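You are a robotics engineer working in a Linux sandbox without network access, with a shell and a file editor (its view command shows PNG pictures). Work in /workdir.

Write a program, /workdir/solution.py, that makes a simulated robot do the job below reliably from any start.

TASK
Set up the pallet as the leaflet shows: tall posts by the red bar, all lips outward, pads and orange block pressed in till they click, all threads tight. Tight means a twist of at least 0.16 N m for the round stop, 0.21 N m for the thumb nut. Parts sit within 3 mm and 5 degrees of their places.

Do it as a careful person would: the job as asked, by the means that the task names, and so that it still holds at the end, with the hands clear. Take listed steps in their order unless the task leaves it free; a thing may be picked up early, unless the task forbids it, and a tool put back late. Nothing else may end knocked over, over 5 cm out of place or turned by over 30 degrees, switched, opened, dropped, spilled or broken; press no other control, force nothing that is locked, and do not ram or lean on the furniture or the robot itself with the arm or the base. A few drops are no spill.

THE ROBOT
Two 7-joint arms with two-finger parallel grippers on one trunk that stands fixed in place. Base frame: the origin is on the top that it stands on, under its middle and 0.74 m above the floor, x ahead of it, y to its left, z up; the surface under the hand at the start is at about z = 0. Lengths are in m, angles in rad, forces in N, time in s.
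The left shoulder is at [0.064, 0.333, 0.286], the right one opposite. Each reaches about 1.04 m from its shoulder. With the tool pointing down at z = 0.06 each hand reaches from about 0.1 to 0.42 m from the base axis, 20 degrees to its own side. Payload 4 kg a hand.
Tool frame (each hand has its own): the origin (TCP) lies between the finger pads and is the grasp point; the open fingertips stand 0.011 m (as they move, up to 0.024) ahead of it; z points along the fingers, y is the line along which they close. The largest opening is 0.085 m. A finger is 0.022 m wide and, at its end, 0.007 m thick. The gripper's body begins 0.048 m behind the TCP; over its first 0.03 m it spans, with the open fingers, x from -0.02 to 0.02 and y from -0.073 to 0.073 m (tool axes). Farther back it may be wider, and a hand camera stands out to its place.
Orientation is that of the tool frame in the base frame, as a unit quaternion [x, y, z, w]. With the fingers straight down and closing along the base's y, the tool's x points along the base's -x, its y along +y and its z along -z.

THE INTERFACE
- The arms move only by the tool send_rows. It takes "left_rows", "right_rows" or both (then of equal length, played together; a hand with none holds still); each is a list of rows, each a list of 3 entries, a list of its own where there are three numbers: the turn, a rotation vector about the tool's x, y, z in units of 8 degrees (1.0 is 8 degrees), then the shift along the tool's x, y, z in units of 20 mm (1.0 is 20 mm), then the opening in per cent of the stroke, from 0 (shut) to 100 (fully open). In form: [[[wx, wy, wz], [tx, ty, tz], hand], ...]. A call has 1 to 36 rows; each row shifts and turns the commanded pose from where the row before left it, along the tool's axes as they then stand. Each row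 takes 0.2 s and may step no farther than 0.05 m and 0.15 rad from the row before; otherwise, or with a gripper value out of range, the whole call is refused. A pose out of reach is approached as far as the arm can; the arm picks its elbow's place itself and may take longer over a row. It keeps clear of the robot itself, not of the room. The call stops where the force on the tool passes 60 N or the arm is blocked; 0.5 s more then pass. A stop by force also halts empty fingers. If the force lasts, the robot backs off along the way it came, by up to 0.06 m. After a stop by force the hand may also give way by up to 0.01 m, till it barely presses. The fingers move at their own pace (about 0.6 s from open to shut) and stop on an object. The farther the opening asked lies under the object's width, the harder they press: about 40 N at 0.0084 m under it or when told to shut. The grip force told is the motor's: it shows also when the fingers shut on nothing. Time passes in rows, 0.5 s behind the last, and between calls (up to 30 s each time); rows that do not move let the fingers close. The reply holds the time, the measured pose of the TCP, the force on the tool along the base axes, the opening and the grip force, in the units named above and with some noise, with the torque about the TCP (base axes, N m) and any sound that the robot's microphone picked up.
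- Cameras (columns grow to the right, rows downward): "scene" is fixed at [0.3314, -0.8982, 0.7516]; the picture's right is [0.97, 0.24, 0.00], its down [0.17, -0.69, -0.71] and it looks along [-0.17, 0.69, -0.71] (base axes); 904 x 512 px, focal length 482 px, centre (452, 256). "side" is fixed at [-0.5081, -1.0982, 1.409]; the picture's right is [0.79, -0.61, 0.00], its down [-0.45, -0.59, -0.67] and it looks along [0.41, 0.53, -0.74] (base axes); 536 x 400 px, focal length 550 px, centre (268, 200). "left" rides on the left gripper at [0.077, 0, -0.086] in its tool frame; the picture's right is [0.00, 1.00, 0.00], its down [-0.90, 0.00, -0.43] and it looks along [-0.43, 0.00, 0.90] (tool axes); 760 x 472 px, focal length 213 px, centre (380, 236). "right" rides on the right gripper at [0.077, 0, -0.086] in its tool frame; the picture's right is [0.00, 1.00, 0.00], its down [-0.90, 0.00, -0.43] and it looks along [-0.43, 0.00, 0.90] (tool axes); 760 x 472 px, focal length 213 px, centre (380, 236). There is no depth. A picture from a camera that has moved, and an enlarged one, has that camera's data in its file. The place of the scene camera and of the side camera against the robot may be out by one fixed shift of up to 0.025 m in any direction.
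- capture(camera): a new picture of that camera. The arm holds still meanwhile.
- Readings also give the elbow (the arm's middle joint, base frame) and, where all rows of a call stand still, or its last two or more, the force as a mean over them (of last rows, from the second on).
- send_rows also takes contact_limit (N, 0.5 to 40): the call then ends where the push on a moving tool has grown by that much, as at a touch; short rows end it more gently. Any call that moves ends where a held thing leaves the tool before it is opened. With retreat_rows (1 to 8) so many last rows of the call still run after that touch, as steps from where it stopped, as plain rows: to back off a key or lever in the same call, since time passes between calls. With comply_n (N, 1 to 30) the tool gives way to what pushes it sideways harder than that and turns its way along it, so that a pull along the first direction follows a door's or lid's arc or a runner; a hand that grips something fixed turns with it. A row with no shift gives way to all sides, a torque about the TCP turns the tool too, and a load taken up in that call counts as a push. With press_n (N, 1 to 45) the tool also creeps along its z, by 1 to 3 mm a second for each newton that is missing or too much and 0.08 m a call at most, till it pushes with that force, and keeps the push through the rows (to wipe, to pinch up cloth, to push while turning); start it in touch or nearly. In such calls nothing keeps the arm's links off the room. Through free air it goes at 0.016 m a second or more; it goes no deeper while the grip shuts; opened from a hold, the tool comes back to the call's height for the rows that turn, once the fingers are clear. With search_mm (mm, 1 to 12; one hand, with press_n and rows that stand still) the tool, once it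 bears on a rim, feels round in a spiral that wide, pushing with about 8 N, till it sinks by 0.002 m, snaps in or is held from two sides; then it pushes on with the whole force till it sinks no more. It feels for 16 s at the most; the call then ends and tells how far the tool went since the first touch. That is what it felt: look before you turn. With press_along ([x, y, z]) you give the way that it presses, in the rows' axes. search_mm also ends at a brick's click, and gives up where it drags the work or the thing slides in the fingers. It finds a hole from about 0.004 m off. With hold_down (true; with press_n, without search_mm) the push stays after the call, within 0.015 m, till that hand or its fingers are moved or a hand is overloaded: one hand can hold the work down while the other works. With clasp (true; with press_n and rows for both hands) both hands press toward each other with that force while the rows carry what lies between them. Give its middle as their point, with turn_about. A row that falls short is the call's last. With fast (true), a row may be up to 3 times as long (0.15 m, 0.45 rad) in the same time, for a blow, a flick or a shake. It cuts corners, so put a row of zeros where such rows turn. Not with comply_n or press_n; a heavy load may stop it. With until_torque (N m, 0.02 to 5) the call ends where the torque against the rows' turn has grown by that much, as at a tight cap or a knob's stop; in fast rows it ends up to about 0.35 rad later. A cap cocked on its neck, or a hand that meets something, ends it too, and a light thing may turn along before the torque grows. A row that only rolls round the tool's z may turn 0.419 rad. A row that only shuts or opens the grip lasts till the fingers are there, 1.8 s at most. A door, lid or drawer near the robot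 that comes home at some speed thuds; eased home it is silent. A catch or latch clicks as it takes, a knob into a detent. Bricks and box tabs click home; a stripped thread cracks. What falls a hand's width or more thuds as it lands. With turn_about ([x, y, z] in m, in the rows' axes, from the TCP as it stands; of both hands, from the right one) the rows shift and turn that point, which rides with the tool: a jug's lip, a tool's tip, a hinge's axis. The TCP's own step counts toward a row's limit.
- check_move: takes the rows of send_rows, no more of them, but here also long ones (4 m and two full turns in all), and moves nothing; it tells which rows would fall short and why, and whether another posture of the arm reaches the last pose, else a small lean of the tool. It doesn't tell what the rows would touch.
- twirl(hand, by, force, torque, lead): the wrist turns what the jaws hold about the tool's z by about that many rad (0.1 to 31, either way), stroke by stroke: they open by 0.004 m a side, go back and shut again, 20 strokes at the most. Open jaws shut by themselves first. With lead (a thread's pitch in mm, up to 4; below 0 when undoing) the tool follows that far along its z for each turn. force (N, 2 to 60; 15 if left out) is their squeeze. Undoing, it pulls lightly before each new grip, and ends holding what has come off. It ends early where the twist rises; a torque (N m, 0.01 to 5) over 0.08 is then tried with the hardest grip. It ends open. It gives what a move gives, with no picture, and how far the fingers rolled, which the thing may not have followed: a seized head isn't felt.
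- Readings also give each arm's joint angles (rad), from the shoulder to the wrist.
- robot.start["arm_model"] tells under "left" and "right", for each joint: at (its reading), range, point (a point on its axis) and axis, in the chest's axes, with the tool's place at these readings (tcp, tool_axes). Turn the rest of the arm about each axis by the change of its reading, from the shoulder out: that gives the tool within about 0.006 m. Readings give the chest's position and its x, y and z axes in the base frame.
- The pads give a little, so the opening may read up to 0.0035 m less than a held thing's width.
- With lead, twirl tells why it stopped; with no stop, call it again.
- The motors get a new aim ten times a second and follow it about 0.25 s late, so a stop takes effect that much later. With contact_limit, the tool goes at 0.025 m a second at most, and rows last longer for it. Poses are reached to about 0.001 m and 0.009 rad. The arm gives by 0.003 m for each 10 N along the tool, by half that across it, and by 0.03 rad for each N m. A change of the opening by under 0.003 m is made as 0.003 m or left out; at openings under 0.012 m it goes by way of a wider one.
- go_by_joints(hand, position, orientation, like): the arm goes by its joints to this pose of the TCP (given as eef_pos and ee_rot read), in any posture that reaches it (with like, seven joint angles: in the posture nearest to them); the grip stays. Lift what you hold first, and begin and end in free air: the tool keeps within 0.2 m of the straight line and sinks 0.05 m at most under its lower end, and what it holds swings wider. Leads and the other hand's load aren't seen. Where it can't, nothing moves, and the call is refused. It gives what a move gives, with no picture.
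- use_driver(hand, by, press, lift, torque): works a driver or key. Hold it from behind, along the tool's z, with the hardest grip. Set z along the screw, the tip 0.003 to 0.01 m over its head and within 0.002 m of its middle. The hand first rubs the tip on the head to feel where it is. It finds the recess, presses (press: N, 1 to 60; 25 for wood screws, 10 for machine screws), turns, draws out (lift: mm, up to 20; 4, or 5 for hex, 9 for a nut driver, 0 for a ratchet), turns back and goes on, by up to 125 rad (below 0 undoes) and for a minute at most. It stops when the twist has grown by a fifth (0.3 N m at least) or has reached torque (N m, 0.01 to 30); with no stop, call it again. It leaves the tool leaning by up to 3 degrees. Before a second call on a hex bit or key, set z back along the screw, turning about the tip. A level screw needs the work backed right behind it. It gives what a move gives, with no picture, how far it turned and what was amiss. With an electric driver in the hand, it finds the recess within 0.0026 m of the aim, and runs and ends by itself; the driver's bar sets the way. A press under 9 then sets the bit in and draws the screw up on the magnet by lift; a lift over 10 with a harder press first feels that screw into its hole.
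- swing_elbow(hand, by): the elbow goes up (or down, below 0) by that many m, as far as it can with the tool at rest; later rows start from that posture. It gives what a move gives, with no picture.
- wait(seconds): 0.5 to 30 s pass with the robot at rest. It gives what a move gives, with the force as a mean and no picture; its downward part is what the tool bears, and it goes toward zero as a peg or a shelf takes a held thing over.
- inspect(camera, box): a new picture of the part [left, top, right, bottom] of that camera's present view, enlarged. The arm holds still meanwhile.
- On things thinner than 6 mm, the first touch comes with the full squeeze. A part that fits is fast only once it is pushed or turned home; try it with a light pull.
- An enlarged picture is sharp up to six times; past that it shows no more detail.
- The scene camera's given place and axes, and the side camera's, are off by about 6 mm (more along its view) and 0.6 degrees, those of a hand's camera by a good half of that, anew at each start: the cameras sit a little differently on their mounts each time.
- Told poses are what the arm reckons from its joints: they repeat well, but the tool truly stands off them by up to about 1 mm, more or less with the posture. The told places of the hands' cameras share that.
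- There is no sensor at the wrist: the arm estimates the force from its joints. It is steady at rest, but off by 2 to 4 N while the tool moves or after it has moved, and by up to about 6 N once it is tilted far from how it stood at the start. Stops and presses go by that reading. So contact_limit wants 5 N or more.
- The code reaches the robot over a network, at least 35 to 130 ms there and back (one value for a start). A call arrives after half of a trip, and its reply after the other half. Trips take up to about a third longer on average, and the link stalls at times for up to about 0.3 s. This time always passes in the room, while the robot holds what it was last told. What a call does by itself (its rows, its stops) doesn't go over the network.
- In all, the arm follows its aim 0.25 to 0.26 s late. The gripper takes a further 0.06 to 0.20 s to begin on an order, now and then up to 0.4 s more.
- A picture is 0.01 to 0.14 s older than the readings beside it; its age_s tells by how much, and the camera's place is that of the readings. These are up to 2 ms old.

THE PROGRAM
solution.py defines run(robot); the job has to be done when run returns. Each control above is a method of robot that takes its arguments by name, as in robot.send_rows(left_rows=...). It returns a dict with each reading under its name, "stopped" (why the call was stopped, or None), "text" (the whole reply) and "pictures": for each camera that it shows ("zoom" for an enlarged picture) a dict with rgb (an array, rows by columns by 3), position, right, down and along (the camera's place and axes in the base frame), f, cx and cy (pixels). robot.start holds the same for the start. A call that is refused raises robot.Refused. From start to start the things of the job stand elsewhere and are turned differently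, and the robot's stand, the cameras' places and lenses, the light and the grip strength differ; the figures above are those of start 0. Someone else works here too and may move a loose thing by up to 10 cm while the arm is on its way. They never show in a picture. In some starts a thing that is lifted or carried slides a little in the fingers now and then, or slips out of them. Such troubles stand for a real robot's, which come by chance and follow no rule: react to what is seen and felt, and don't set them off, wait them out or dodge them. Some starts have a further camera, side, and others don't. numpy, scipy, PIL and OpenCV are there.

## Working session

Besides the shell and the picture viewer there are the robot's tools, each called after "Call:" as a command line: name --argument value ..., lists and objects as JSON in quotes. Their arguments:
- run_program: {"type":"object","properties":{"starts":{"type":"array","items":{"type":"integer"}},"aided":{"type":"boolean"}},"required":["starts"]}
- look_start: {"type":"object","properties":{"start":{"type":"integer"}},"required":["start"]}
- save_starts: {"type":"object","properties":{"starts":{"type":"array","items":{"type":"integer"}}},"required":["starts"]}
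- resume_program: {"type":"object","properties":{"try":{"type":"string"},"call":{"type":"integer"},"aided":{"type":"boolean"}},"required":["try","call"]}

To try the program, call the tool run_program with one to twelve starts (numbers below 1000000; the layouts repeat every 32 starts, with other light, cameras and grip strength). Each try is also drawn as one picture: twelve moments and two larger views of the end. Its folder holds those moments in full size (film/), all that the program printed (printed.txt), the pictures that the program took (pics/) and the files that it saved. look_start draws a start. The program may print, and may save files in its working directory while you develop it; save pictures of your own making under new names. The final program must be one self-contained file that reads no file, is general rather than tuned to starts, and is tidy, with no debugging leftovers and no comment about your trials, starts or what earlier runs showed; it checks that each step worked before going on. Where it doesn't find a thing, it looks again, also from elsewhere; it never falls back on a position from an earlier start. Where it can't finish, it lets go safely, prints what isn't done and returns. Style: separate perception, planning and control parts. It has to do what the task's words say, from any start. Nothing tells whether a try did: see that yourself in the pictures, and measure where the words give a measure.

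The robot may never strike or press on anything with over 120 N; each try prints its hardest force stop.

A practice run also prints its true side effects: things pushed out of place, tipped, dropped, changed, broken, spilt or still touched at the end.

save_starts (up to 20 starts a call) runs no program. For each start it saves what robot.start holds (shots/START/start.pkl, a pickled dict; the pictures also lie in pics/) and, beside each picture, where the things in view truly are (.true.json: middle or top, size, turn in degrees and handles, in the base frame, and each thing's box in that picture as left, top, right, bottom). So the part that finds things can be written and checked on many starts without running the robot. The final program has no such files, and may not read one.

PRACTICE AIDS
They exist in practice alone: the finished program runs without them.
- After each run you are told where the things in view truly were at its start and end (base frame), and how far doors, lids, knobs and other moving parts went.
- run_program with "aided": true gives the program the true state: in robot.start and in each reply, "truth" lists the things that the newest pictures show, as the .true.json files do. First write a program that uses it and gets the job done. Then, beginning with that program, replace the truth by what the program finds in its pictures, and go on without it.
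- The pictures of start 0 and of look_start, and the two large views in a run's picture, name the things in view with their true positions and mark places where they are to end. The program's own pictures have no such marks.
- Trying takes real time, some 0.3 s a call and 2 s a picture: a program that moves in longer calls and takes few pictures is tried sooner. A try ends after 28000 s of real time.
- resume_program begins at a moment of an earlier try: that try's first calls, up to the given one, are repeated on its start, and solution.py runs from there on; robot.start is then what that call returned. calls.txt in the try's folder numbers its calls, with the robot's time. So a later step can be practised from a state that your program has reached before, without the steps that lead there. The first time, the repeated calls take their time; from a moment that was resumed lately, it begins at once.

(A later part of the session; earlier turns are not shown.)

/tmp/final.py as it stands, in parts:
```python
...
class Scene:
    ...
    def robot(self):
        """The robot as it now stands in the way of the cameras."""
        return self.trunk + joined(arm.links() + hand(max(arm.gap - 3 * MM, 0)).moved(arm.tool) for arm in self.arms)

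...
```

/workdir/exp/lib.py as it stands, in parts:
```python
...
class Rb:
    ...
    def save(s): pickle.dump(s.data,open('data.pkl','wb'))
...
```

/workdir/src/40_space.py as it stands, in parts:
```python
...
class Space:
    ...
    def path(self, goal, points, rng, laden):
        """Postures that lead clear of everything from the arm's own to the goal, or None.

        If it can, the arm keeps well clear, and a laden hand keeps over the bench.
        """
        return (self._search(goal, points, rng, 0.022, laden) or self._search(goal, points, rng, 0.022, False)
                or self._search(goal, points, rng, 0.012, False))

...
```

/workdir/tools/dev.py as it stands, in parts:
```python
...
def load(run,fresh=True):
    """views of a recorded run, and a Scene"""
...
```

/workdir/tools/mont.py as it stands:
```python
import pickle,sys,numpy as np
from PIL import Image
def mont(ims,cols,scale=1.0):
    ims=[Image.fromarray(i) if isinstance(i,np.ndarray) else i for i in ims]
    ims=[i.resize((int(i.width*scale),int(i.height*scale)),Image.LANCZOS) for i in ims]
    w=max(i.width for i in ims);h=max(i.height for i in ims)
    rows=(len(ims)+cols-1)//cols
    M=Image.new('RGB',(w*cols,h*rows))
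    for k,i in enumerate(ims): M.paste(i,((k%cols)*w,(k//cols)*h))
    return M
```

```bash
cd /workdir && export PYTHONPATH=$PYTHONPATH:tools && cat > tools/pv.py <<'EOF'
"""pv.py run cols scale call... : the pictures of those inspect calls"""
import sys,glob,json,os
from mont import mont
from PIL import Image, ImageDraw
run=sys.argv[1]
calls=[l.split() for l in open(f'/workdir/runs/{run}/calls.txt') if 'inspect' in l]
pics=sorted(glob.glob(f'/workdir/runs/{run}/pics/*_zoom.png'),key=lambda f:int(os.path.basename(f).split('_')[0]))
print(len(calls),len(pics))
M={int(c[0]):(c[1],p) for c,p in zip(calls,pics)}
ims=[]
for n in map(int,sys.argv[4:]):
    t,p=M[n]; im=Image.open(p).convert('RGB'); ImageDraw.Draw(im).text((5,5),f'{n} t{t}',fill=(255,255,0),font_size=22); ims.append(im)
    print(n,p,json.load(open(p[:-3]+'json')))
mont(ims,int(sys.argv[2]),float(sys.argv[3])).save('/workdir/view/v.png')
EOF
python3 tools/pv.py 041_start90 3 0.62 696 700 701 704 717 719
```

```text
2250 2250
696 /workdir/runs/041_start90/pics/759_zoom.png {'position': [0.0573, -0.6653, 0.1649], 'right': [-0.9992, -0.0404, -0.0018], 'down': [-0.0318, 0.7582, 0.6513], 'along': [-0.025, 0.6508, -0.7588], 'f': 1270.5, 'cx': 359.1, 'cy': 83.6, 'age_s': 0.111}
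700 /workdir/runs/041_start90/pics/763_zoom.png {'position': [0.4851, -0.1542, 0.2398], 'right': [-0.2114, -0.9774, 0.005], 'down': [-0.7485, 0.1652, 0.6423], 'along': [-0.6286, 0.1321, -0.7664], 'f': 1270.5, 'cx': 377.0, 'cy': 77.7, 'age_s': 0.093}
701 /workdir/runs/041_start90/pics/764_zoom.png {'position': [0.4851, -0.1542, 0.2398], 'right': [-0.2114, -0.9774, 0.0051], 'down': [-0.7485, 0.1652, 0.6423], 'along': [-0.6286, 0.132, -0.7664], 'f': 646.5, 'cx': 383.0, 'cy': 462.5, 'age_s': 0.106}
704 /workdir/runs/041_start90/pics/767_zoom.png {'position': [0.486, -0.153, 0.1836], 'right': [-0.2027, -0.9793, 0.005], 'down': [-0.75, 0.1585, 0.6422], 'along': [-0.6296, 0.1264, -0.7666], 'f': 522.8, 'cx': 378.8, 'cy': 349.1, 'age_s': 0.12}
717 /workdir/runs/041_start90/pics/781_zoom.png {'position': [0.3946, 0.0265, 0.3429], 'right': [-0.9724, 0.139, 0.1873], 'down': [0.2228, 0.7915, 0.5691], 'along': [-0.0691, 0.5951, -0.8006], 'f': 384.6, 'cx': 635.0, 'cy': 426.8, 'age_s': 0.108}
719 /workdir/runs/041_start90/pics/783_zoom.png {'position': [0.3946, 0.0265, 0.3429], 'right': [-0.9724, 0.1391, 0.1873], 'down': [0.2228, 0.7916, 0.5691], 'along': [-0.0691, 0.5951, -0.8007], 'f': 865.3, 'cx': 670.9, 'cy': 170.9, 'age_s': 0.104}
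```

View /workdir/view/v.png

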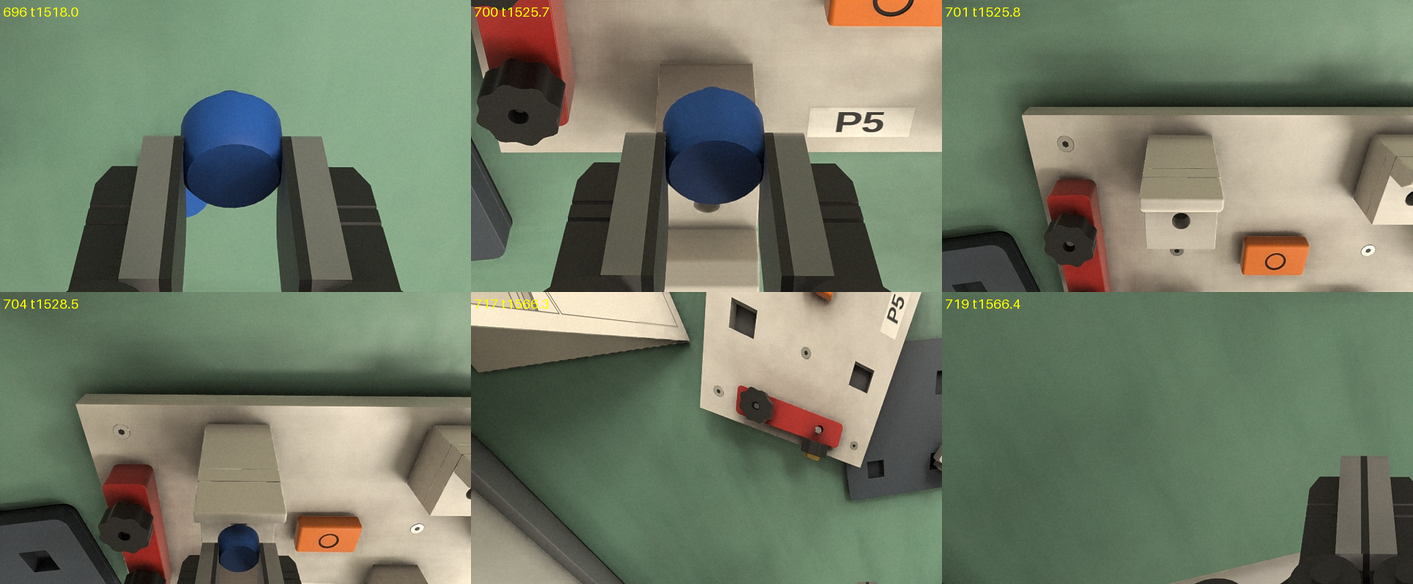

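```bash
cd /workdir && cat > /tmp/srch.py <<'EOF'
import glob,re,collections
import numpy as np
rows=collections.defaultdict(list); n=collections.Counter(); first=collections.defaultdict(list)
for f in sorted(glob.glob('runs/0[234]*/log.txt')):
    L=open(f).read().split('\n'); kind=None; seq=[]
    for i,l in enumerate(L):
        m=re.search(r'gripped ([a-z ]+?) \d',l)
        if m: kind=m.group(1)
        m=re.match(r'(\d+)s/\d+ press (\d+) (\{.*?\}) off \[(.*?)\] \[(.*?)\] (\S*) (.*)',l)
        if m: seq.append((int(m.group(1)),int(m.group(2)),m.group(3)!='{}',np.array(m.group(4).split(),float),np.array(m.group(5).split(),float),m.group(6),m.group(7)))
        elif seq and ' stopped ' not in l:
            n[kind]+=1
            p7=[s for s in seq if s[1]==7]
            if p7: first[kind].append(p7[-1][3][2])
            if any(s[2] for s in seq): rows[kind].append((f[5:16],seq))
            seq=[]
for k in n: print(k,n[k],'searches',len(rows[k]), 'heights at 7N',np.histogram(first[k],[-9,0,1,2,3,4,5,6,6.5,7,8,10,14,40])[0])
for k in ('pad','block'):
  print('==',k)
  for run,seq in rows[k]:
    j=next(i for i,s in enumerate(seq) if s[2]); a,b=seq[j-1],seq[j]
    why=re.sub(r'stopped in row \d+ \(\w+ hand\): ','',b[6])[:28]
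    print(run,a[0],a[3],a[4].round(1),'->',f'{b[0]-a[0]}s',b[3],b[5],why,'| end',seq[-1][1],seq[-1][3][2],seq[-1][5])
EOF
python3 /tmp/srch.py
```

```text
block 78 searches 8 heights at 7N [ 7 47 15  0  0  2  1  0  3  2  1  0  0]
bar 75 searches 17 heights at 7N [47 10  1  0  0  0  0  0  0  0  0  0 17]
nut 150 searches 12 heights at 7N [ 0  0  0  1  0  5 97 28  6  1  3  9  0]
stop 73 searches 10 heights at 7N [ 0  0  0  0  2  6 45  6  4  0  0  0 10]
tall post 145 searches 4 heights at 7N [120  21   0   0   0   0   0   0   0   0   1   3   0]
short post 148 searches 2 heights at 7N [95 49  2  0  0  0  0  0  0  0  1  1  0]
pad 286 searches 18 heights at 7N [ 11 118 130   8   0   2   7   3   2   2   3   0   0]
== pad
022_start35 1836 [-0.2 -0.9  8.2] [0.7 0.4 8.7] -> 8s [ 1.8 -0.3  3.1]  it sank and bears again, or  | end 20 0.8 snap
022_start39 1837 [-0.5 -0.6  6.7] [0.8 1.1 8.2] -> 5s [0.5 0.5 0.5] snap it sank and bears again, or  | end 9 0.5 snap
025_start14 1734 [-0.1  1.3  9.3] [-0.2 -1.8  7.1] -> 5s [-2.4  0.5  4.4]  it sank and bears again, or  | end 20 2.2 snap
025_start15 1406 [0.3 1.4 8.2] [ 0.1 -2.2  7.7] -> 6s [ 2.  -0.7  2.9]  it sank and bears again, or  | end 20 1.3 snap
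025_start19 1690 [ 0.5 -0.8  7.9] [-2.4  0.7  5.3] -> 6s [-2.   0.3  3.1]  it sank and bears again, or  | end 20 1.5 snap
025_start19 1760 [ 0.1 -0.8  4.1] [-1.5  0.9  7.1] -> 4s [0.4 0.2 5.3]  the force on the tool passed | end 30 -10.9 
025_start20 1627 [ 1.5 -1.1  6.5] [-1.   0.8  6.3] -> 17s [ 0.5 -0.9  6.4]  None | end 9 6.4 
029_start26 1610 [0.8 0.4 5.6] [ 0.2 -0.9 10.1] -> 10s [-1.9  1.6  0.3]  it sank and bears again, or  | end 20 -0.9 snap
032_start37 1664 [-0.2 -0.7  7.3] [-0.8  0.8  4.6] -> 7s [2.6 0.6 2.1]  it sank and bears again, or  | end 20 0.6 snap
032_start41 1791 [ 1.6 -0.2  5.9] [-0.2 -0.5  8.5] -> 5s [-0.5  1.3  0.6]  it sank and bears again, or  | end 20 -0.8 snap
033_start48 1511 [0.9 0.7 5.8] [1.2 0.6 6.5] -> 11s [-1.6  2.7  0.7]  it sank and bears again, or  | end 20 -0.7 snap
033_start50 1611 [ 0.6 -0.2  5.7] [-0.6  1.2  7.8] -> 6s [-0.7 -0.8  0.8]  it sank and bears again, or  | end 20 -1.5 snap
034_start54 1880 [ 0.5 -1.4  6.1] [-1.1  0.1  4.8] -> 6s [-1.1  0.8  0.9]  it sank and bears again, or  | end 20 -0.4 snap
034_start60 1738 [0.9 0.1 5. ] [0.1 0.4 5.5] -> 6s [-2.2 -0.  -0.3]  it sank and bears again, or  | end 20 -1.6 snap
037_start67 1492 [-0.5 -1.   5.5] [-0.8  0.3  6.3] -> 13s [3.  0.2 0.7]  it sank and bears again, or  | end 30 -2.7 snap
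037_start67 1562 [ 0.9 -0.2  6.2] [-2.1  0.   5.2] -> 9s [-1.5  0.8  0.4]  it sank and bears again, or  | end 20 -0.9 snap
037_start70 1783 [ 0.2 -0.4  6. ] [-1.3 -0.1  7.4] -> 7s [0.9 1.9 0.6]  it sank and bears again, or  | end 20 -0.6 snap
040_start77 1681 [0.4 0.9 5.3] [-0.6  1.7  4.4] -> 6s [-1.5 -1.2  0.5]  it sank and bears again, or  | end 20 -1.6 snap
== block
025_start16 348 [0.8 0.3 8.5] [-1.  -2.3  6.2] -> 5s [0.5 1.3 2.6]  it sank and bears again, or  | end 20 1.4 snap
029_start26 304 [0.6 0.3 6.5] [-0.7 -0.9  9.9] -> 5s [ 0.1 -1.3  0. ]  it sank and bears again, or  | end 20 -1.4 snap
033_start48 276 [0.2 0.9 7. ] [-0.1  0.6  7.6] -> 8s [-0.4 -1.4  0.4]  it sank and bears again, or  | end 20 -1.1 snap
033_start51 278 [-0.1 -0.2  4.9] [ 0.1 -1.4  5.8] -> 5s [ 1.2  0.2 -1.1]  it sank and bears again, or  | end 20 -3.2 snap
037_start63 277 [ 1.  -0.1  7.7] [-1.3 -2.5  6.4] -> 4s [-0.3  0.   1.9]  it sank and bears again, or  | end 20 0.1 snap
037_start68 402 [ 0.9 -0.5  6.6] [-1.1  0.5  5.6] -> 6s [-1.4 -0.2  0.2]  it sank and bears again, or  | end 20 -0.6 snap
040_start74 254 [-0.5  1.   6.8] [ 1.6 -0.3  6.1] -> 5s [ 0.2 -1.1  0.3]  it sank and bears again, or  | end 20 -1.2 snap
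040_start78 278 [0.8 1.2 5.7] [ 0.6 -1.5  5.6] -> 5s [-0.1 -2.1 -0.8]  it sank and bears again, or  | end 20 -2.1 snap
```

```bash
cd /workdir && cat > solution.py <<'EOF'
import numpy as np
from scipy.spatial.transform import Rotation
from PIL import Image
np.set_printoptions(precision=4,suppress=True)
def show(tag,r):
    print(tag,r['time_s'],np.array(r['right_eef_pos']),np.array(r['right_force']),r.get('right_mean force'),r['right_finger_gap'],r['right_finger_force'],r.get('heard'),str(r.get('stopped'))[:150])
def look(robot,tag):
    for cam,box in (('right',[300,130,460,230]),('scene',[440,150,590,235])):
        p=robot.inspect(camera=cam,box=box)['pictures']['zoom']; Image.fromarray(p['rgb']).save(f'x_{tag}_{cam}.png')
def run(robot):
    r=robot.start; show('start',r); print(r['text'][:600])
    R=Rotation.from_quat(r['right_ee_rot']).as_matrix(); print(R)
    look(robot,'a')
    down=(-R[2]).tolist(); still=[[[0,0,0],[0,0,0],0.0]]*8
    r=robot.send_rows(right_rows=still,press_n=9.0,press_along=down,search_mm=4); show('search',r); print(r['text'][:900])
    look(robot,'b')
EOF
```

```text
(no output)
```

Call:
resume_program --try "041_start90" --call 707

```text
start 90: the program ran to its end; ended at 1551 s after 5 calls; force stops 0; side effects: pl pad3 is still touched; picture: runs/042_start90/film.png
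truly, at the start (base frame, m): pallet deck middle [0.326, -0.19, 0.03], turned -102.0 degrees; tall post middle [0.333, 0.241, 0.042], turned 145.0 degrees; tall post middle [0.326, 0.037, 0.048], turned -93.0 degrees; short post middle [0.133, 0.083, 0.031], turned -60.0 degrees; short post middle [0.171, -0.123, 0.031], turned 136.0 degrees; end bar middle [0.38, -0.413, 0.024], turned 71.0 degrees; rest pad middle [0.248, -0.425, 0.015], turned -84.0 degrees; rest pad middle [0.138, -0.483, 0.009], turned 43.0 degrees; rest pad middle [0.064, -0.481, 0.009], turned -8.0 degrees; rest pad middle [0.052, -0.57, 0.009], turned -123.0 degrees; data block middle [0.113, -0.642, 0.01], turned 90.0 degrees; round stop middle [0.471, -0.719, 0.018], turned -65.0 degrees; thumb nut middle [0.142, -0.217, 0.009], turned -8.0 degrees; thumb nut middle [0.18, -0.388, 0.009], turned -100.0 degrees; bushes bin middle [0.663, -0.66, 0.363], turned -90.0 degrees; pad board middle [0.317, -0.494, 0.007], turned -84.0 degrees
truly, at the end (base frame, m): pallet deck middle [0.326, -0.189, 0.03], turned -102.0 degrees; tall post middle [0.394, -0.135, 0.056], turned -102.0 degrees; tall post middle [0.285, -0.111, 0.056], turned 78.0 degrees; short post middle [0.37, -0.251, 0.045], turned -102.0 degrees; short post middle [0.26, -0.229, 0.045], turned 78.0 degrees; end bar middle [0.352, -0.064, 0.036], turned -102.0 degrees; rest pad middle [0.248, -0.425, 0.015], turned -84.0 degrees; rest pad middle [0.138, -0.483, 0.009], turned 43.0 degrees; rest pad middle [0.064, -0.481, 0.009], turned -8.0 degrees; rest pad middle [0.391, -0.134, 0.081], turned -48.0 degrees; data block middle [0.328, -0.181, 0.028], turned -102.0 degrees; round stop middle [0.303, -0.299, 0.056], turned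 -165.0 degrees; thumb nut middle [0.325, -0.058, 0.054], turned 89.0 degrees; thumb nut middle [0.38, -0.07, 0.054], turned 46.0 degrees; leaflet middle [0.595, -0.237, 0.133], turned -90.0 degrees; post holder middle [0.284, 0.084, 0.009], turned -93.0 degrees
start 1532.5 [ 0.3913 -0.1332  0.1115] [-1.4  3.1  4.5] [-1.41, 3.15, 4.11] 0.0176 32.3 None None
time_s: 1532.5
left_eef_pos: [0.5724, 0.3287, 0.6823]
left_ee_rot: [-0.399, 0.709, -0.286, 0.506]
left_force: [0.3, -1.1, 0.9]
left_mean force: [0.38, -1.15, 0.9]
left_wrist_torque: [-0.18, 0.04, 0.13]
left_finger_gap: 0.0444
left_finger_force: 0.1
left_joint angles: [0.047, -0.201, 0.035, 1.499, 0.026, 0.602, 2.094]
left_elbow: [-0.0231, 0.339, 0.6981]
right_eef_pos: [0.3913, -0.1332, 0.1115]
right_ee_rot: [0.986, -0.105, -0.13, -0.009]
right_force: [-1.4, 3.1, 4.5]
right_mean force: [-1.41, 3.15, 4.11]
right_wrist_torque: [-0.61, 0.14, 0.37]
right_finger_gap: 0.0176
right_finger_force: 32.3

[[ 0.9442 -0.2094 -0.2544]
 [-0.2047 -0.9778  0.045 ]
 [-0.2582  0.0096 -0.966 ]]
search 1550.2 [ 0.3898 -0.1344  0.1075] [2.5 1.7 7.7] [-0.66, 3.25, 7.11] 0.0176 32.8 None None
time_s: 1550.2
left_eef_pos: [0.5723, 0.3287, 0.6823]
left_ee_rot: [-0.399, 0.709, -0.286, 0.506]
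left_force: [0.4, -1.1, 0.9]
left_mean force: [0.36, -1.13, 0.88]
left_wrist_torque: [-0.19, 0.04, 0.11]
left_finger_gap: 0.0444
left_finger_force: 0.1
left_joint angles: [0.049, -0.201, 0.035, 1.499, 0.026, 0.602, 2.094]
left_elbow: [-0.0231, 0.339, 0.6981]
right_eef_pos: [0.3898, -0.1344, 0.1075]
right_ee_rot: [0.987, -0.107, -0.123, -0.01]
right_force: [2.5, 1.7, 7.7]
right_mean force: [-0.66, 3.25, 7.11]
right_wrist_torque: [-0.59, 0.14, 0.05]
right_finger_gap: 0.0176
right_finger_force: 32.8
right_joint angles: [0.417, 0.579, -0.002, 1.817, -0.171, 0.958, -0.522]
right_elbow: [0.2731, -0.2419, 0.6382]
right joints allow a turn about the tool's z of: [3.491, -4.887]
the right tool went since the first touch: [-0.0019, -0.001, 0.0]
chest position: [0.0, -0.0002, 0.2858]
chest axes: [[1.0,
```

```bash
cd /workdir && cat > solution.py <<'EOF'
import numpy as np
from scipy.spatial.transform import Rotation
from PIL import Image
np.set_printoptions(precision=4,suppress=True)
def show(tag,r):
    print(tag,r['time_s'],np.array(r['right_eef_pos']),np.array(r['right_force']),r.get('right_mean force'),r['right_finger_gap'],r.get('heard'),str(r.get('stopped'))[:110],[l for l in r['text'].split('\n') if 'first touch' in l])
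def run(robot):
    r=robot.start; show('start',r)
    R=Rotation.from_quat(r['right_ee_rot']).as_matrix()
    down=(-R[2]).tolist(); still=[[[0,0,0],[0,0,0],0.0]]*8
    for f in (6.5,7.0,6.0,7.5,8.0):
        r=robot.send_rows(right_rows=still,press_n=f,press_along=down,search_mm=4); show(f'search {f}',r)
        if 'limit' in str(r.get('stopped')): break
EOF
```

```text
(no output)
```

Call:
resume_program --try "041_start90" --call 707

```text
start 90: the program ran to its end; ended at 1613 s after 5 calls; force stops 0; side effects: pl tall0 is still touched; pl pad3 is still touched; picture: runs/043_start90/film.png
truly, at the start (base frame, m): pallet deck middle [0.326, -0.19, 0.03], turned -102.0 degrees; tall post middle [0.333, 0.241, 0.042], turned 145.0 degrees; tall post middle [0.326, 0.037, 0.048], turned -93.0 degrees; short post middle [0.133, 0.083, 0.031], turned -60.0 degrees; short post middle [0.171, -0.123, 0.031], turned 136.0 degrees; end bar middle [0.38, -0.413, 0.024], turned 71.0 degrees; rest pad middle [0.248, -0.425, 0.015], turned -84.0 degrees; rest pad middle [0.138, -0.483, 0.009], turned 43.0 degrees; rest pad middle [0.064, -0.481, 0.009], turned -8.0 degrees; rest pad middle [0.052, -0.57, 0.009], turned -123.0 degrees; data block middle [0.113, -0.642, 0.01], turned 90.0 degrees; round stop middle [0.471, -0.719, 0.018], turned -65.0 degrees; thumb nut middle [0.142, -0.217, 0.009], turned -8.0 degrees; thumb nut middle [0.18, -0.388, 0.009], turned -100.0 degrees; bushes bin middle [0.663, -0.66, 0.363], turned -90.0 degrees; pad board middle [0.317, -0.494, 0.007], turned -84.0 degrees
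truly, at the end (base frame, m): pallet deck middle [0.325, -0.191, 0.03], turned -99.0 degrees; tall post middle [0.39, -0.132, 0.057], turned -98.0 degrees; tall post middle [0.328, -0.12, 0.045], turned 80.0 degrees; short post middle [0.373, -0.251, 0.045], turned -99.0 degrees; short post middle [0.323, -0.246, 0.045], turned 90.0 degrees; end bar middle [0.345, -0.064, 0.036], turned -100.0 degrees; rest pad middle [0.248, -0.425, 0.015], turned -84.0 degrees; rest pad middle [0.138, -0.483, 0.009], turned 43.0 degrees; rest pad middle [0.064, -0.481, 0.009], turned -8.0 degrees; rest pad middle [0.386, -0.131, 0.081], turned -45.0 degrees; data block middle [0.327, -0.183, 0.028], turned -99.0 degrees; round stop middle [0.308, -0.301, 0.056], turned -162.0 degrees; thumb nut middle [0.318, -0.06, 0.055], turned 137.0 degrees; thumb nut middle [0.373, -0.069, 0.054], turned 85.0 degrees; leaflet middle [0.595, -0.237, 0.133], turned -90.0 degrees; post holder middle [0.284, 0.084, 0.009], turned -93.0 degrees
start 1532.5 [ 0.3913 -0.1332  0.1115] [-1.4  3.1  4.5] [-1.41, 3.15, 4.11] 0.0176 None None []
search 6.5 1549.8 [ 0.3896 -0.1344  0.1074] [2.8 2.7 4.6] [-0.47, 3.47, 5.2] 0.0176 None None ['the right tool went since the first touch: [-0.002, -0.001, 0.0]']
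search 7.0 1562.3 [ 0.3866 -0.1322  0.1039] [0.8 3.6 0.9] [0.86, 4.08, 5.62] 0.0176 snap stopped in row 8 (right hand): it sank and bears again, or is held from two sides; the commanded pose is now t ['the right tool went since the first touch: [-0.0031, 0.0021, -0.0034]']
search 6.0 1579.4 [ 0.3911 -0.1328  0.1051] [-4.9  8.4  7.9] [0.24, 3.64, 4.84] 0.0176 None None ['the right tool went since the first touch: [0.0046, -0.0004, 0.0013]']
search 7.5 1596.2 [ 0.3881 -0.1285  0.1047] [-6.8 -6.3  9.6] [-1.7, 4.51, 6.51] 0.0176 None None ['the right tool went since the first touch: [-0.003, 0.0044, -0.0006]']
search 8.0 1612.9 [ 0.3841 -0.1316  0.1046] [ 4.8 -2.6  6.3] [0.53, 1.8, 6.93] 0.0176 None None ['the right tool went since the first touch: [-0.004, -0.0032, 0.0]']
```

```bash
cd /workdir && cat > solution.py <<'EOF'
import numpy as np
from scipy.spatial.transform import Rotation
np.set_printoptions(precision=1,suppress=True,linewidth=200)
def run(robot):
    r=robot.start
    R=Rotation.from_quat(r['right_ee_rot']).as_matrix(); P0=np.array(r['right_eef_pos'])
    down=(-R[2]).tolist(); still=[[[0,0,0],[0,0,0],0.0]]
    def state():
        t=robot.capture(camera='scene')['truth']
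        return t
    t0=state(); print(t0[0])
    def show(tag,r):
        t=state(); ch=[]
        for a,b in zip(t0,t):
            d=(np.array(b['middle'])-a['middle'])*1e3
            k=[x for x in a if 'turn' in x][0]
            if np.abs(d).max()>0.9 or abs(b[k]-a[k])>1.5: ch.append(f"{b['name'][:7]}{d.round().astype(int).tolist()}/{b[k]-a[k]:.0f}")
        print(tag,(np.array(r['right_eef_pos'])-P0)*1e3,np.array(r['right_force']),r.get('heard') or '',str(r.get('stopped') or '')[:60],' '.join(ch))
    r=robot.send_rows(right_rows=still*8,press_n=8,press_along=down); show('press',r)
    r=robot.send_rows(right_rows=still*8,press_n=8,press_along=down); show('press',r)
    at=np.zeros(3)
    for rad in (1.5,2.5,4):
        for a in np.arange(4)*np.pi/2:
            to=np.array([np.cos(a),np.sin(a),0])*rad*1e-3; d=R.T@(to-at)/0.02/4; at=to
            r=robot.send_rows(right_rows=[[[0,0,0],d.tolist(),0.0]]*4+still*2,press_n=8,press_along=down); show(f'{rad} {np.degrees(a):.0f}',r)
EOF
```

```text
(no output)
```

Call:
resume_program --try "041_start90" --call 707 --aided true

```text
start 90: the program crashed; ended at 1535 s after 3 calls; force stops 0; side effects: pl pad3 is still touched; picture: runs/044_start90/film.png
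truly, at the start (base frame, m): pallet deck middle [0.326, -0.19, 0.03], turned -102.0 degrees; tall post middle [0.333, 0.241, 0.042], turned 145.0 degrees; tall post middle [0.326, 0.037, 0.048], turned -93.0 degrees; short post middle [0.133, 0.083, 0.031], turned -60.0 degrees; short post middle [0.171, -0.123, 0.031], turned 136.0 degrees; end bar middle [0.38, -0.413, 0.024], turned 71.0 degrees; rest pad middle [0.248, -0.425, 0.015], turned -84.0 degrees; rest pad middle [0.138, -0.483, 0.009], turned 43.0 degrees; rest pad middle [0.064, -0.481, 0.009], turned -8.0 degrees; rest pad middle [0.052, -0.57, 0.009], turned -123.0 degrees; data block middle [0.113, -0.642, 0.01], turned 90.0 degrees; round stop middle [0.471, -0.719, 0.018], turned -65.0 degrees; thumb nut middle [0.142, -0.217, 0.009], turned -8.0 degrees; thumb nut middle [0.18, -0.388, 0.009], turned -100.0 degrees; bushes bin middle [0.663, -0.66, 0.363], turned -90.0 degrees; pad board middle [0.317, -0.494, 0.007], turned -84.0 degrees
truly, at the end (base frame, m): pallet deck middle [0.326, -0.189, 0.03], turned -102.0 degrees; tall post middle [0.395, -0.134, 0.056], turned -102.0 degrees; tall post middle [0.285, -0.111, 0.056], turned 78.0 degrees; short post middle [0.37, -0.251, 0.045], turned -102.0 degrees; short post middle [0.26, -0.229, 0.045], turned 78.0 degrees; end bar middle [0.352, -0.064, 0.036], turned -102.0 degrees; rest pad middle [0.248, -0.425, 0.015], turned -84.0 degrees; rest pad middle [0.138, -0.483, 0.009], turned 43.0 degrees; rest pad middle [0.064, -0.481, 0.009], turned -8.0 degrees; rest pad middle [0.393, -0.133, 0.081], turned -47.0 degrees; data block middle [0.327, -0.181, 0.028], turned -102.0 degrees; round stop middle [0.303, -0.299, 0.056], turned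 -165.0 degrees; thumb nut middle [0.325, -0.058, 0.054], turned 89.0 degrees; thumb nut middle [0.38, -0.07, 0.054], turned 46.0 degrees; leaflet middle [0.595, -0.237, 0.133], turned -90.0 degrees; post holder middle [0.284, 0.084, 0.009], turned -93.0 degrees
{'name': 'pallet deck', 'centre': [0.326, -0.189, 0.03], 'size': [0.3, 0.17, 0.059], 'yaw': -102.0, 'tilt': 0, 'foot_top_z': [0.0, 0.059]}
Traceback (most recent call last):
  File "solution.py", line 19, in run
    r=robot.send_rows(right_rows=still*8,press_n=8,press_along=down); show('press',r)
                                                                      ~~~~^^^^^^^^^^^
  File "solution.py", line 15, in show
    d=(np.array(b['middle'])-a['middle'])*1e3
                ~^^^^^^^^^^
KeyError: 'middle'
```

```bash
cd /workdir && python3 - <<'EOF'
s=open('solution.py').read()
s=s.replace("b['middle'])-a['middle']","b['centre'])-a['centre']").replace("            k=[x for x in a if 'turn' in x][0]\n","            k='yaw'\n").replace("abs(b[k]-a[k])>1.5:","abs(b[k]-a[k])>1.5 or b.get('tilt')!=a.get('tilt'):").replace("""/{b[k]-a[k]:.0f}")""","""/{b[k]-a[k]:.0f}/t{b.get('tilt')}")""").replace("; print(t0[0])","")
open('solution.py','w').write(s)
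EOF
```

```text
(no output)
```

Call:
resume_program --try "041_start90" --call 707 --aided true

```text
start 90: the program ran to its end; ended at 1559 s after 29 calls; force stops 0; side effects: pl pad3 is still touched; picture: runs/045_start90/film.png
truly, at the start (base frame, m): pallet deck middle [0.326, -0.19, 0.03], turned -102.0 degrees; tall post middle [0.333, 0.241, 0.042], turned 145.0 degrees; tall post middle [0.326, 0.037, 0.048], turned -93.0 degrees; short post middle [0.133, 0.083, 0.031], turned -60.0 degrees; short post middle [0.171, -0.123, 0.031], turned 136.0 degrees; end bar middle [0.38, -0.413, 0.024], turned 71.0 degrees; rest pad middle [0.248, -0.425, 0.015], turned -84.0 degrees; rest pad middle [0.138, -0.483, 0.009], turned 43.0 degrees; rest pad middle [0.064, -0.481, 0.009], turned -8.0 degrees; rest pad middle [0.052, -0.57, 0.009], turned -123.0 degrees; data block middle [0.113, -0.642, 0.01], turned 90.0 degrees; round stop middle [0.471, -0.719, 0.018], turned -65.0 degrees; thumb nut middle [0.142, -0.217, 0.009], turned -8.0 degrees; thumb nut middle [0.18, -0.388, 0.009], turned -100.0 degrees; bushes bin middle [0.663, -0.66, 0.363], turned -90.0 degrees; pad board middle [0.317, -0.494, 0.007], turned -84.0 degrees
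truly, at the end (base frame, m): pallet deck middle [0.326, -0.189, 0.03], turned -102.0 degrees; tall post middle [0.395, -0.135, 0.056], turned -102.0 degrees; tall post middle [0.285, -0.111, 0.056], turned 78.0 degrees; short post middle [0.37, -0.251, 0.045], turned -102.0 degrees; short post middle [0.26, -0.229, 0.045], turned 78.0 degrees; end bar middle [0.352, -0.064, 0.036], turned -102.0 degrees; rest pad middle [0.248, -0.425, 0.015], turned -84.0 degrees; rest pad middle [0.138, -0.483, 0.009], turned 43.0 degrees; rest pad middle [0.064, -0.481, 0.009], turned -8.0 degrees; rest pad middle [0.392, -0.135, 0.081], turned -47.0 degrees; data block middle [0.328, -0.181, 0.028], turned -102.0 degrees; round stop middle [0.303, -0.299, 0.056], turned -165.0 degrees; thumb nut middle [0.325, -0.058, 0.054], turned 89.0 degrees; thumb nut middle [0.38, -0.07, 0.054], turned 46.0 degrees; leaflet middle [0.595, -0.237, 0.133], turned -90.0 degrees; post holder middle [0.284, 0.084, 0.009], turned -93.0 degrees
press [ 0.4 -0.1 -4.1] [-1.9  3.6  7.9]   rest pa[1, 0, -4]/0/t1
press [ 0.4 -0.1 -4.1] [-1.9  3.5  8. ]   rest pa[1, 0, -4]/0/t1
1.5 0 [ 0.6 -0.1 -4.1] [-3.3  3.4  8.3]   rest pa[1, 0, -4]/0/t1
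1.5 90 [ 0.5  0.1 -4.1] [-2.   2.   8.1]   rest pa[1, 0, -4]/-1/t1
1.5 180 [ 0.2  0.1 -4.1] [-0.9  2.4  7.1]   rest pa[0, 0, -4]/-1/t1
1.5 270 [ 0.4 -0.2 -4.1] [-2.5  5.3  7.3]   rest pa[1, 0, -4]/0/t1 data bl[1, 0, 0]/0/t0
2.5 0 [ 0.7  0.  -4.1] [-4.7  3.2  8.4]   rest pa[1, 0, -4]/0/t1 data bl[1, 0, 0]/0/t0
2.5 90 [ 0.6  1.  -3.9] [-1.5  0.8  7. ]   tall po[0, 1, 0]/0/t1 rest pa[1, 1, -4]/-1/t1 data bl[1, 0, 0]/0/t0
2.5 180 [-0.1  0.3 -4.3] [0.3 1.9 7.7]   rest pa[0, 0, -4]/-1/t1 data bl[1, 0, 0]/0/t0
2.5 270 [ 0.3 -0.6 -4.4] [-2.   5.4  8.1]   rest pa[1, 0, -4]/0/t1 data bl[1, 0, 0]/0/t0
4 0 [ 1.4 -0.1 -4.1] [-5.2  2.5  7.9]   tall po[1, 0, 0]/0/t1 rest pa[1, 0, -4]/0/t1 data bl[1, 0, 0]/0/t0
4 90 [ 0.9  2.6 -3.7] [-1.1  0.4  6.2]   tall po[0, 2, 1]/0/t3 rest pa[1, 3, -3]/-1/t1 data bl[1, 0, 0]/0/t0
4 180 [-1.4  0.3 -4.5] [1.7 2.4 7. ]   tall po[-1, 0, 0]/0/t0 rest pa[-1, 0, -4]/-1/t1 data bl[1, 0, 0]/0/t0
4 270 [-0.3 -1.6 -4.3] [-1.4  6.7  8.3]   tall po[0, -1, 0]/0/t0 rest pa[0, -2, -4]/0/t1 data bl[1, 0, 0]/0/t0
```

```bash
cd /workdir && cat > /tmp/nuty.py <<'EOF'
import re,numpy as np
T={73:(0,[-27,107]),74:(-68,[119,-108]),75:(3,[136,-42]),76:(-84,[-127,-38]),77:(-16,[-178,-178]),78:(-90,[10,-116]),79:(-100,[178,-5]),80:(84,[-47,39]),81:(1,[-170,145]),82:(165,[0,-77])}
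w=lambda a:(a+22.5)%45-22.5
for s,(d,n) in T.items():
    L=open(f'runs/040_start{s}/log.txt').read().split('\n'); got=[]
    for i,l in enumerate(L):
        if 'on seat nut' in l and any('twirl' in x for x in L[i-2:i]):
            got.append(np.degrees(float(re.search(r'\[(.*)\]',l).group(1).split()[-1])/1e3))
    print(s,'seen after tightening',sorted(np.round(w(np.array(got))).tolist()),'true at end',sorted(w(np.array(n)-d).tolist()))
EOF
python3 /tmp/nuty.py
```

```text
73 seen after tightening [17.0, 18.0] true at end [17.0, 18.0]
74 seen after tightening [5.0, 7.0] true at end [5.0, 7.0]
75 seen after tightening [-2.0, -1.0] true at end [-2.0, 0.0]
76 seen after tightening [1.0, 1.0] true at end [1.0, 2.0]
77 seen after tightening [18.0, 18.0] true at end [18.0, 18.0]
78 seen after tightening [11.0, 18.0] true at end [10.0, 19.0]
79 seen after tightening [5.0, 8.0] true at end [5.0, 8.0]
80 seen after tightening [-1.0, 4.0] true at end [0.0, 4.0]
81 seen after tightening [9.0, 9.0] true at end [9.0, 9.0]
82 seen after tightening [-18.0, 14.0] true at end [-17.0, 15.0]
```

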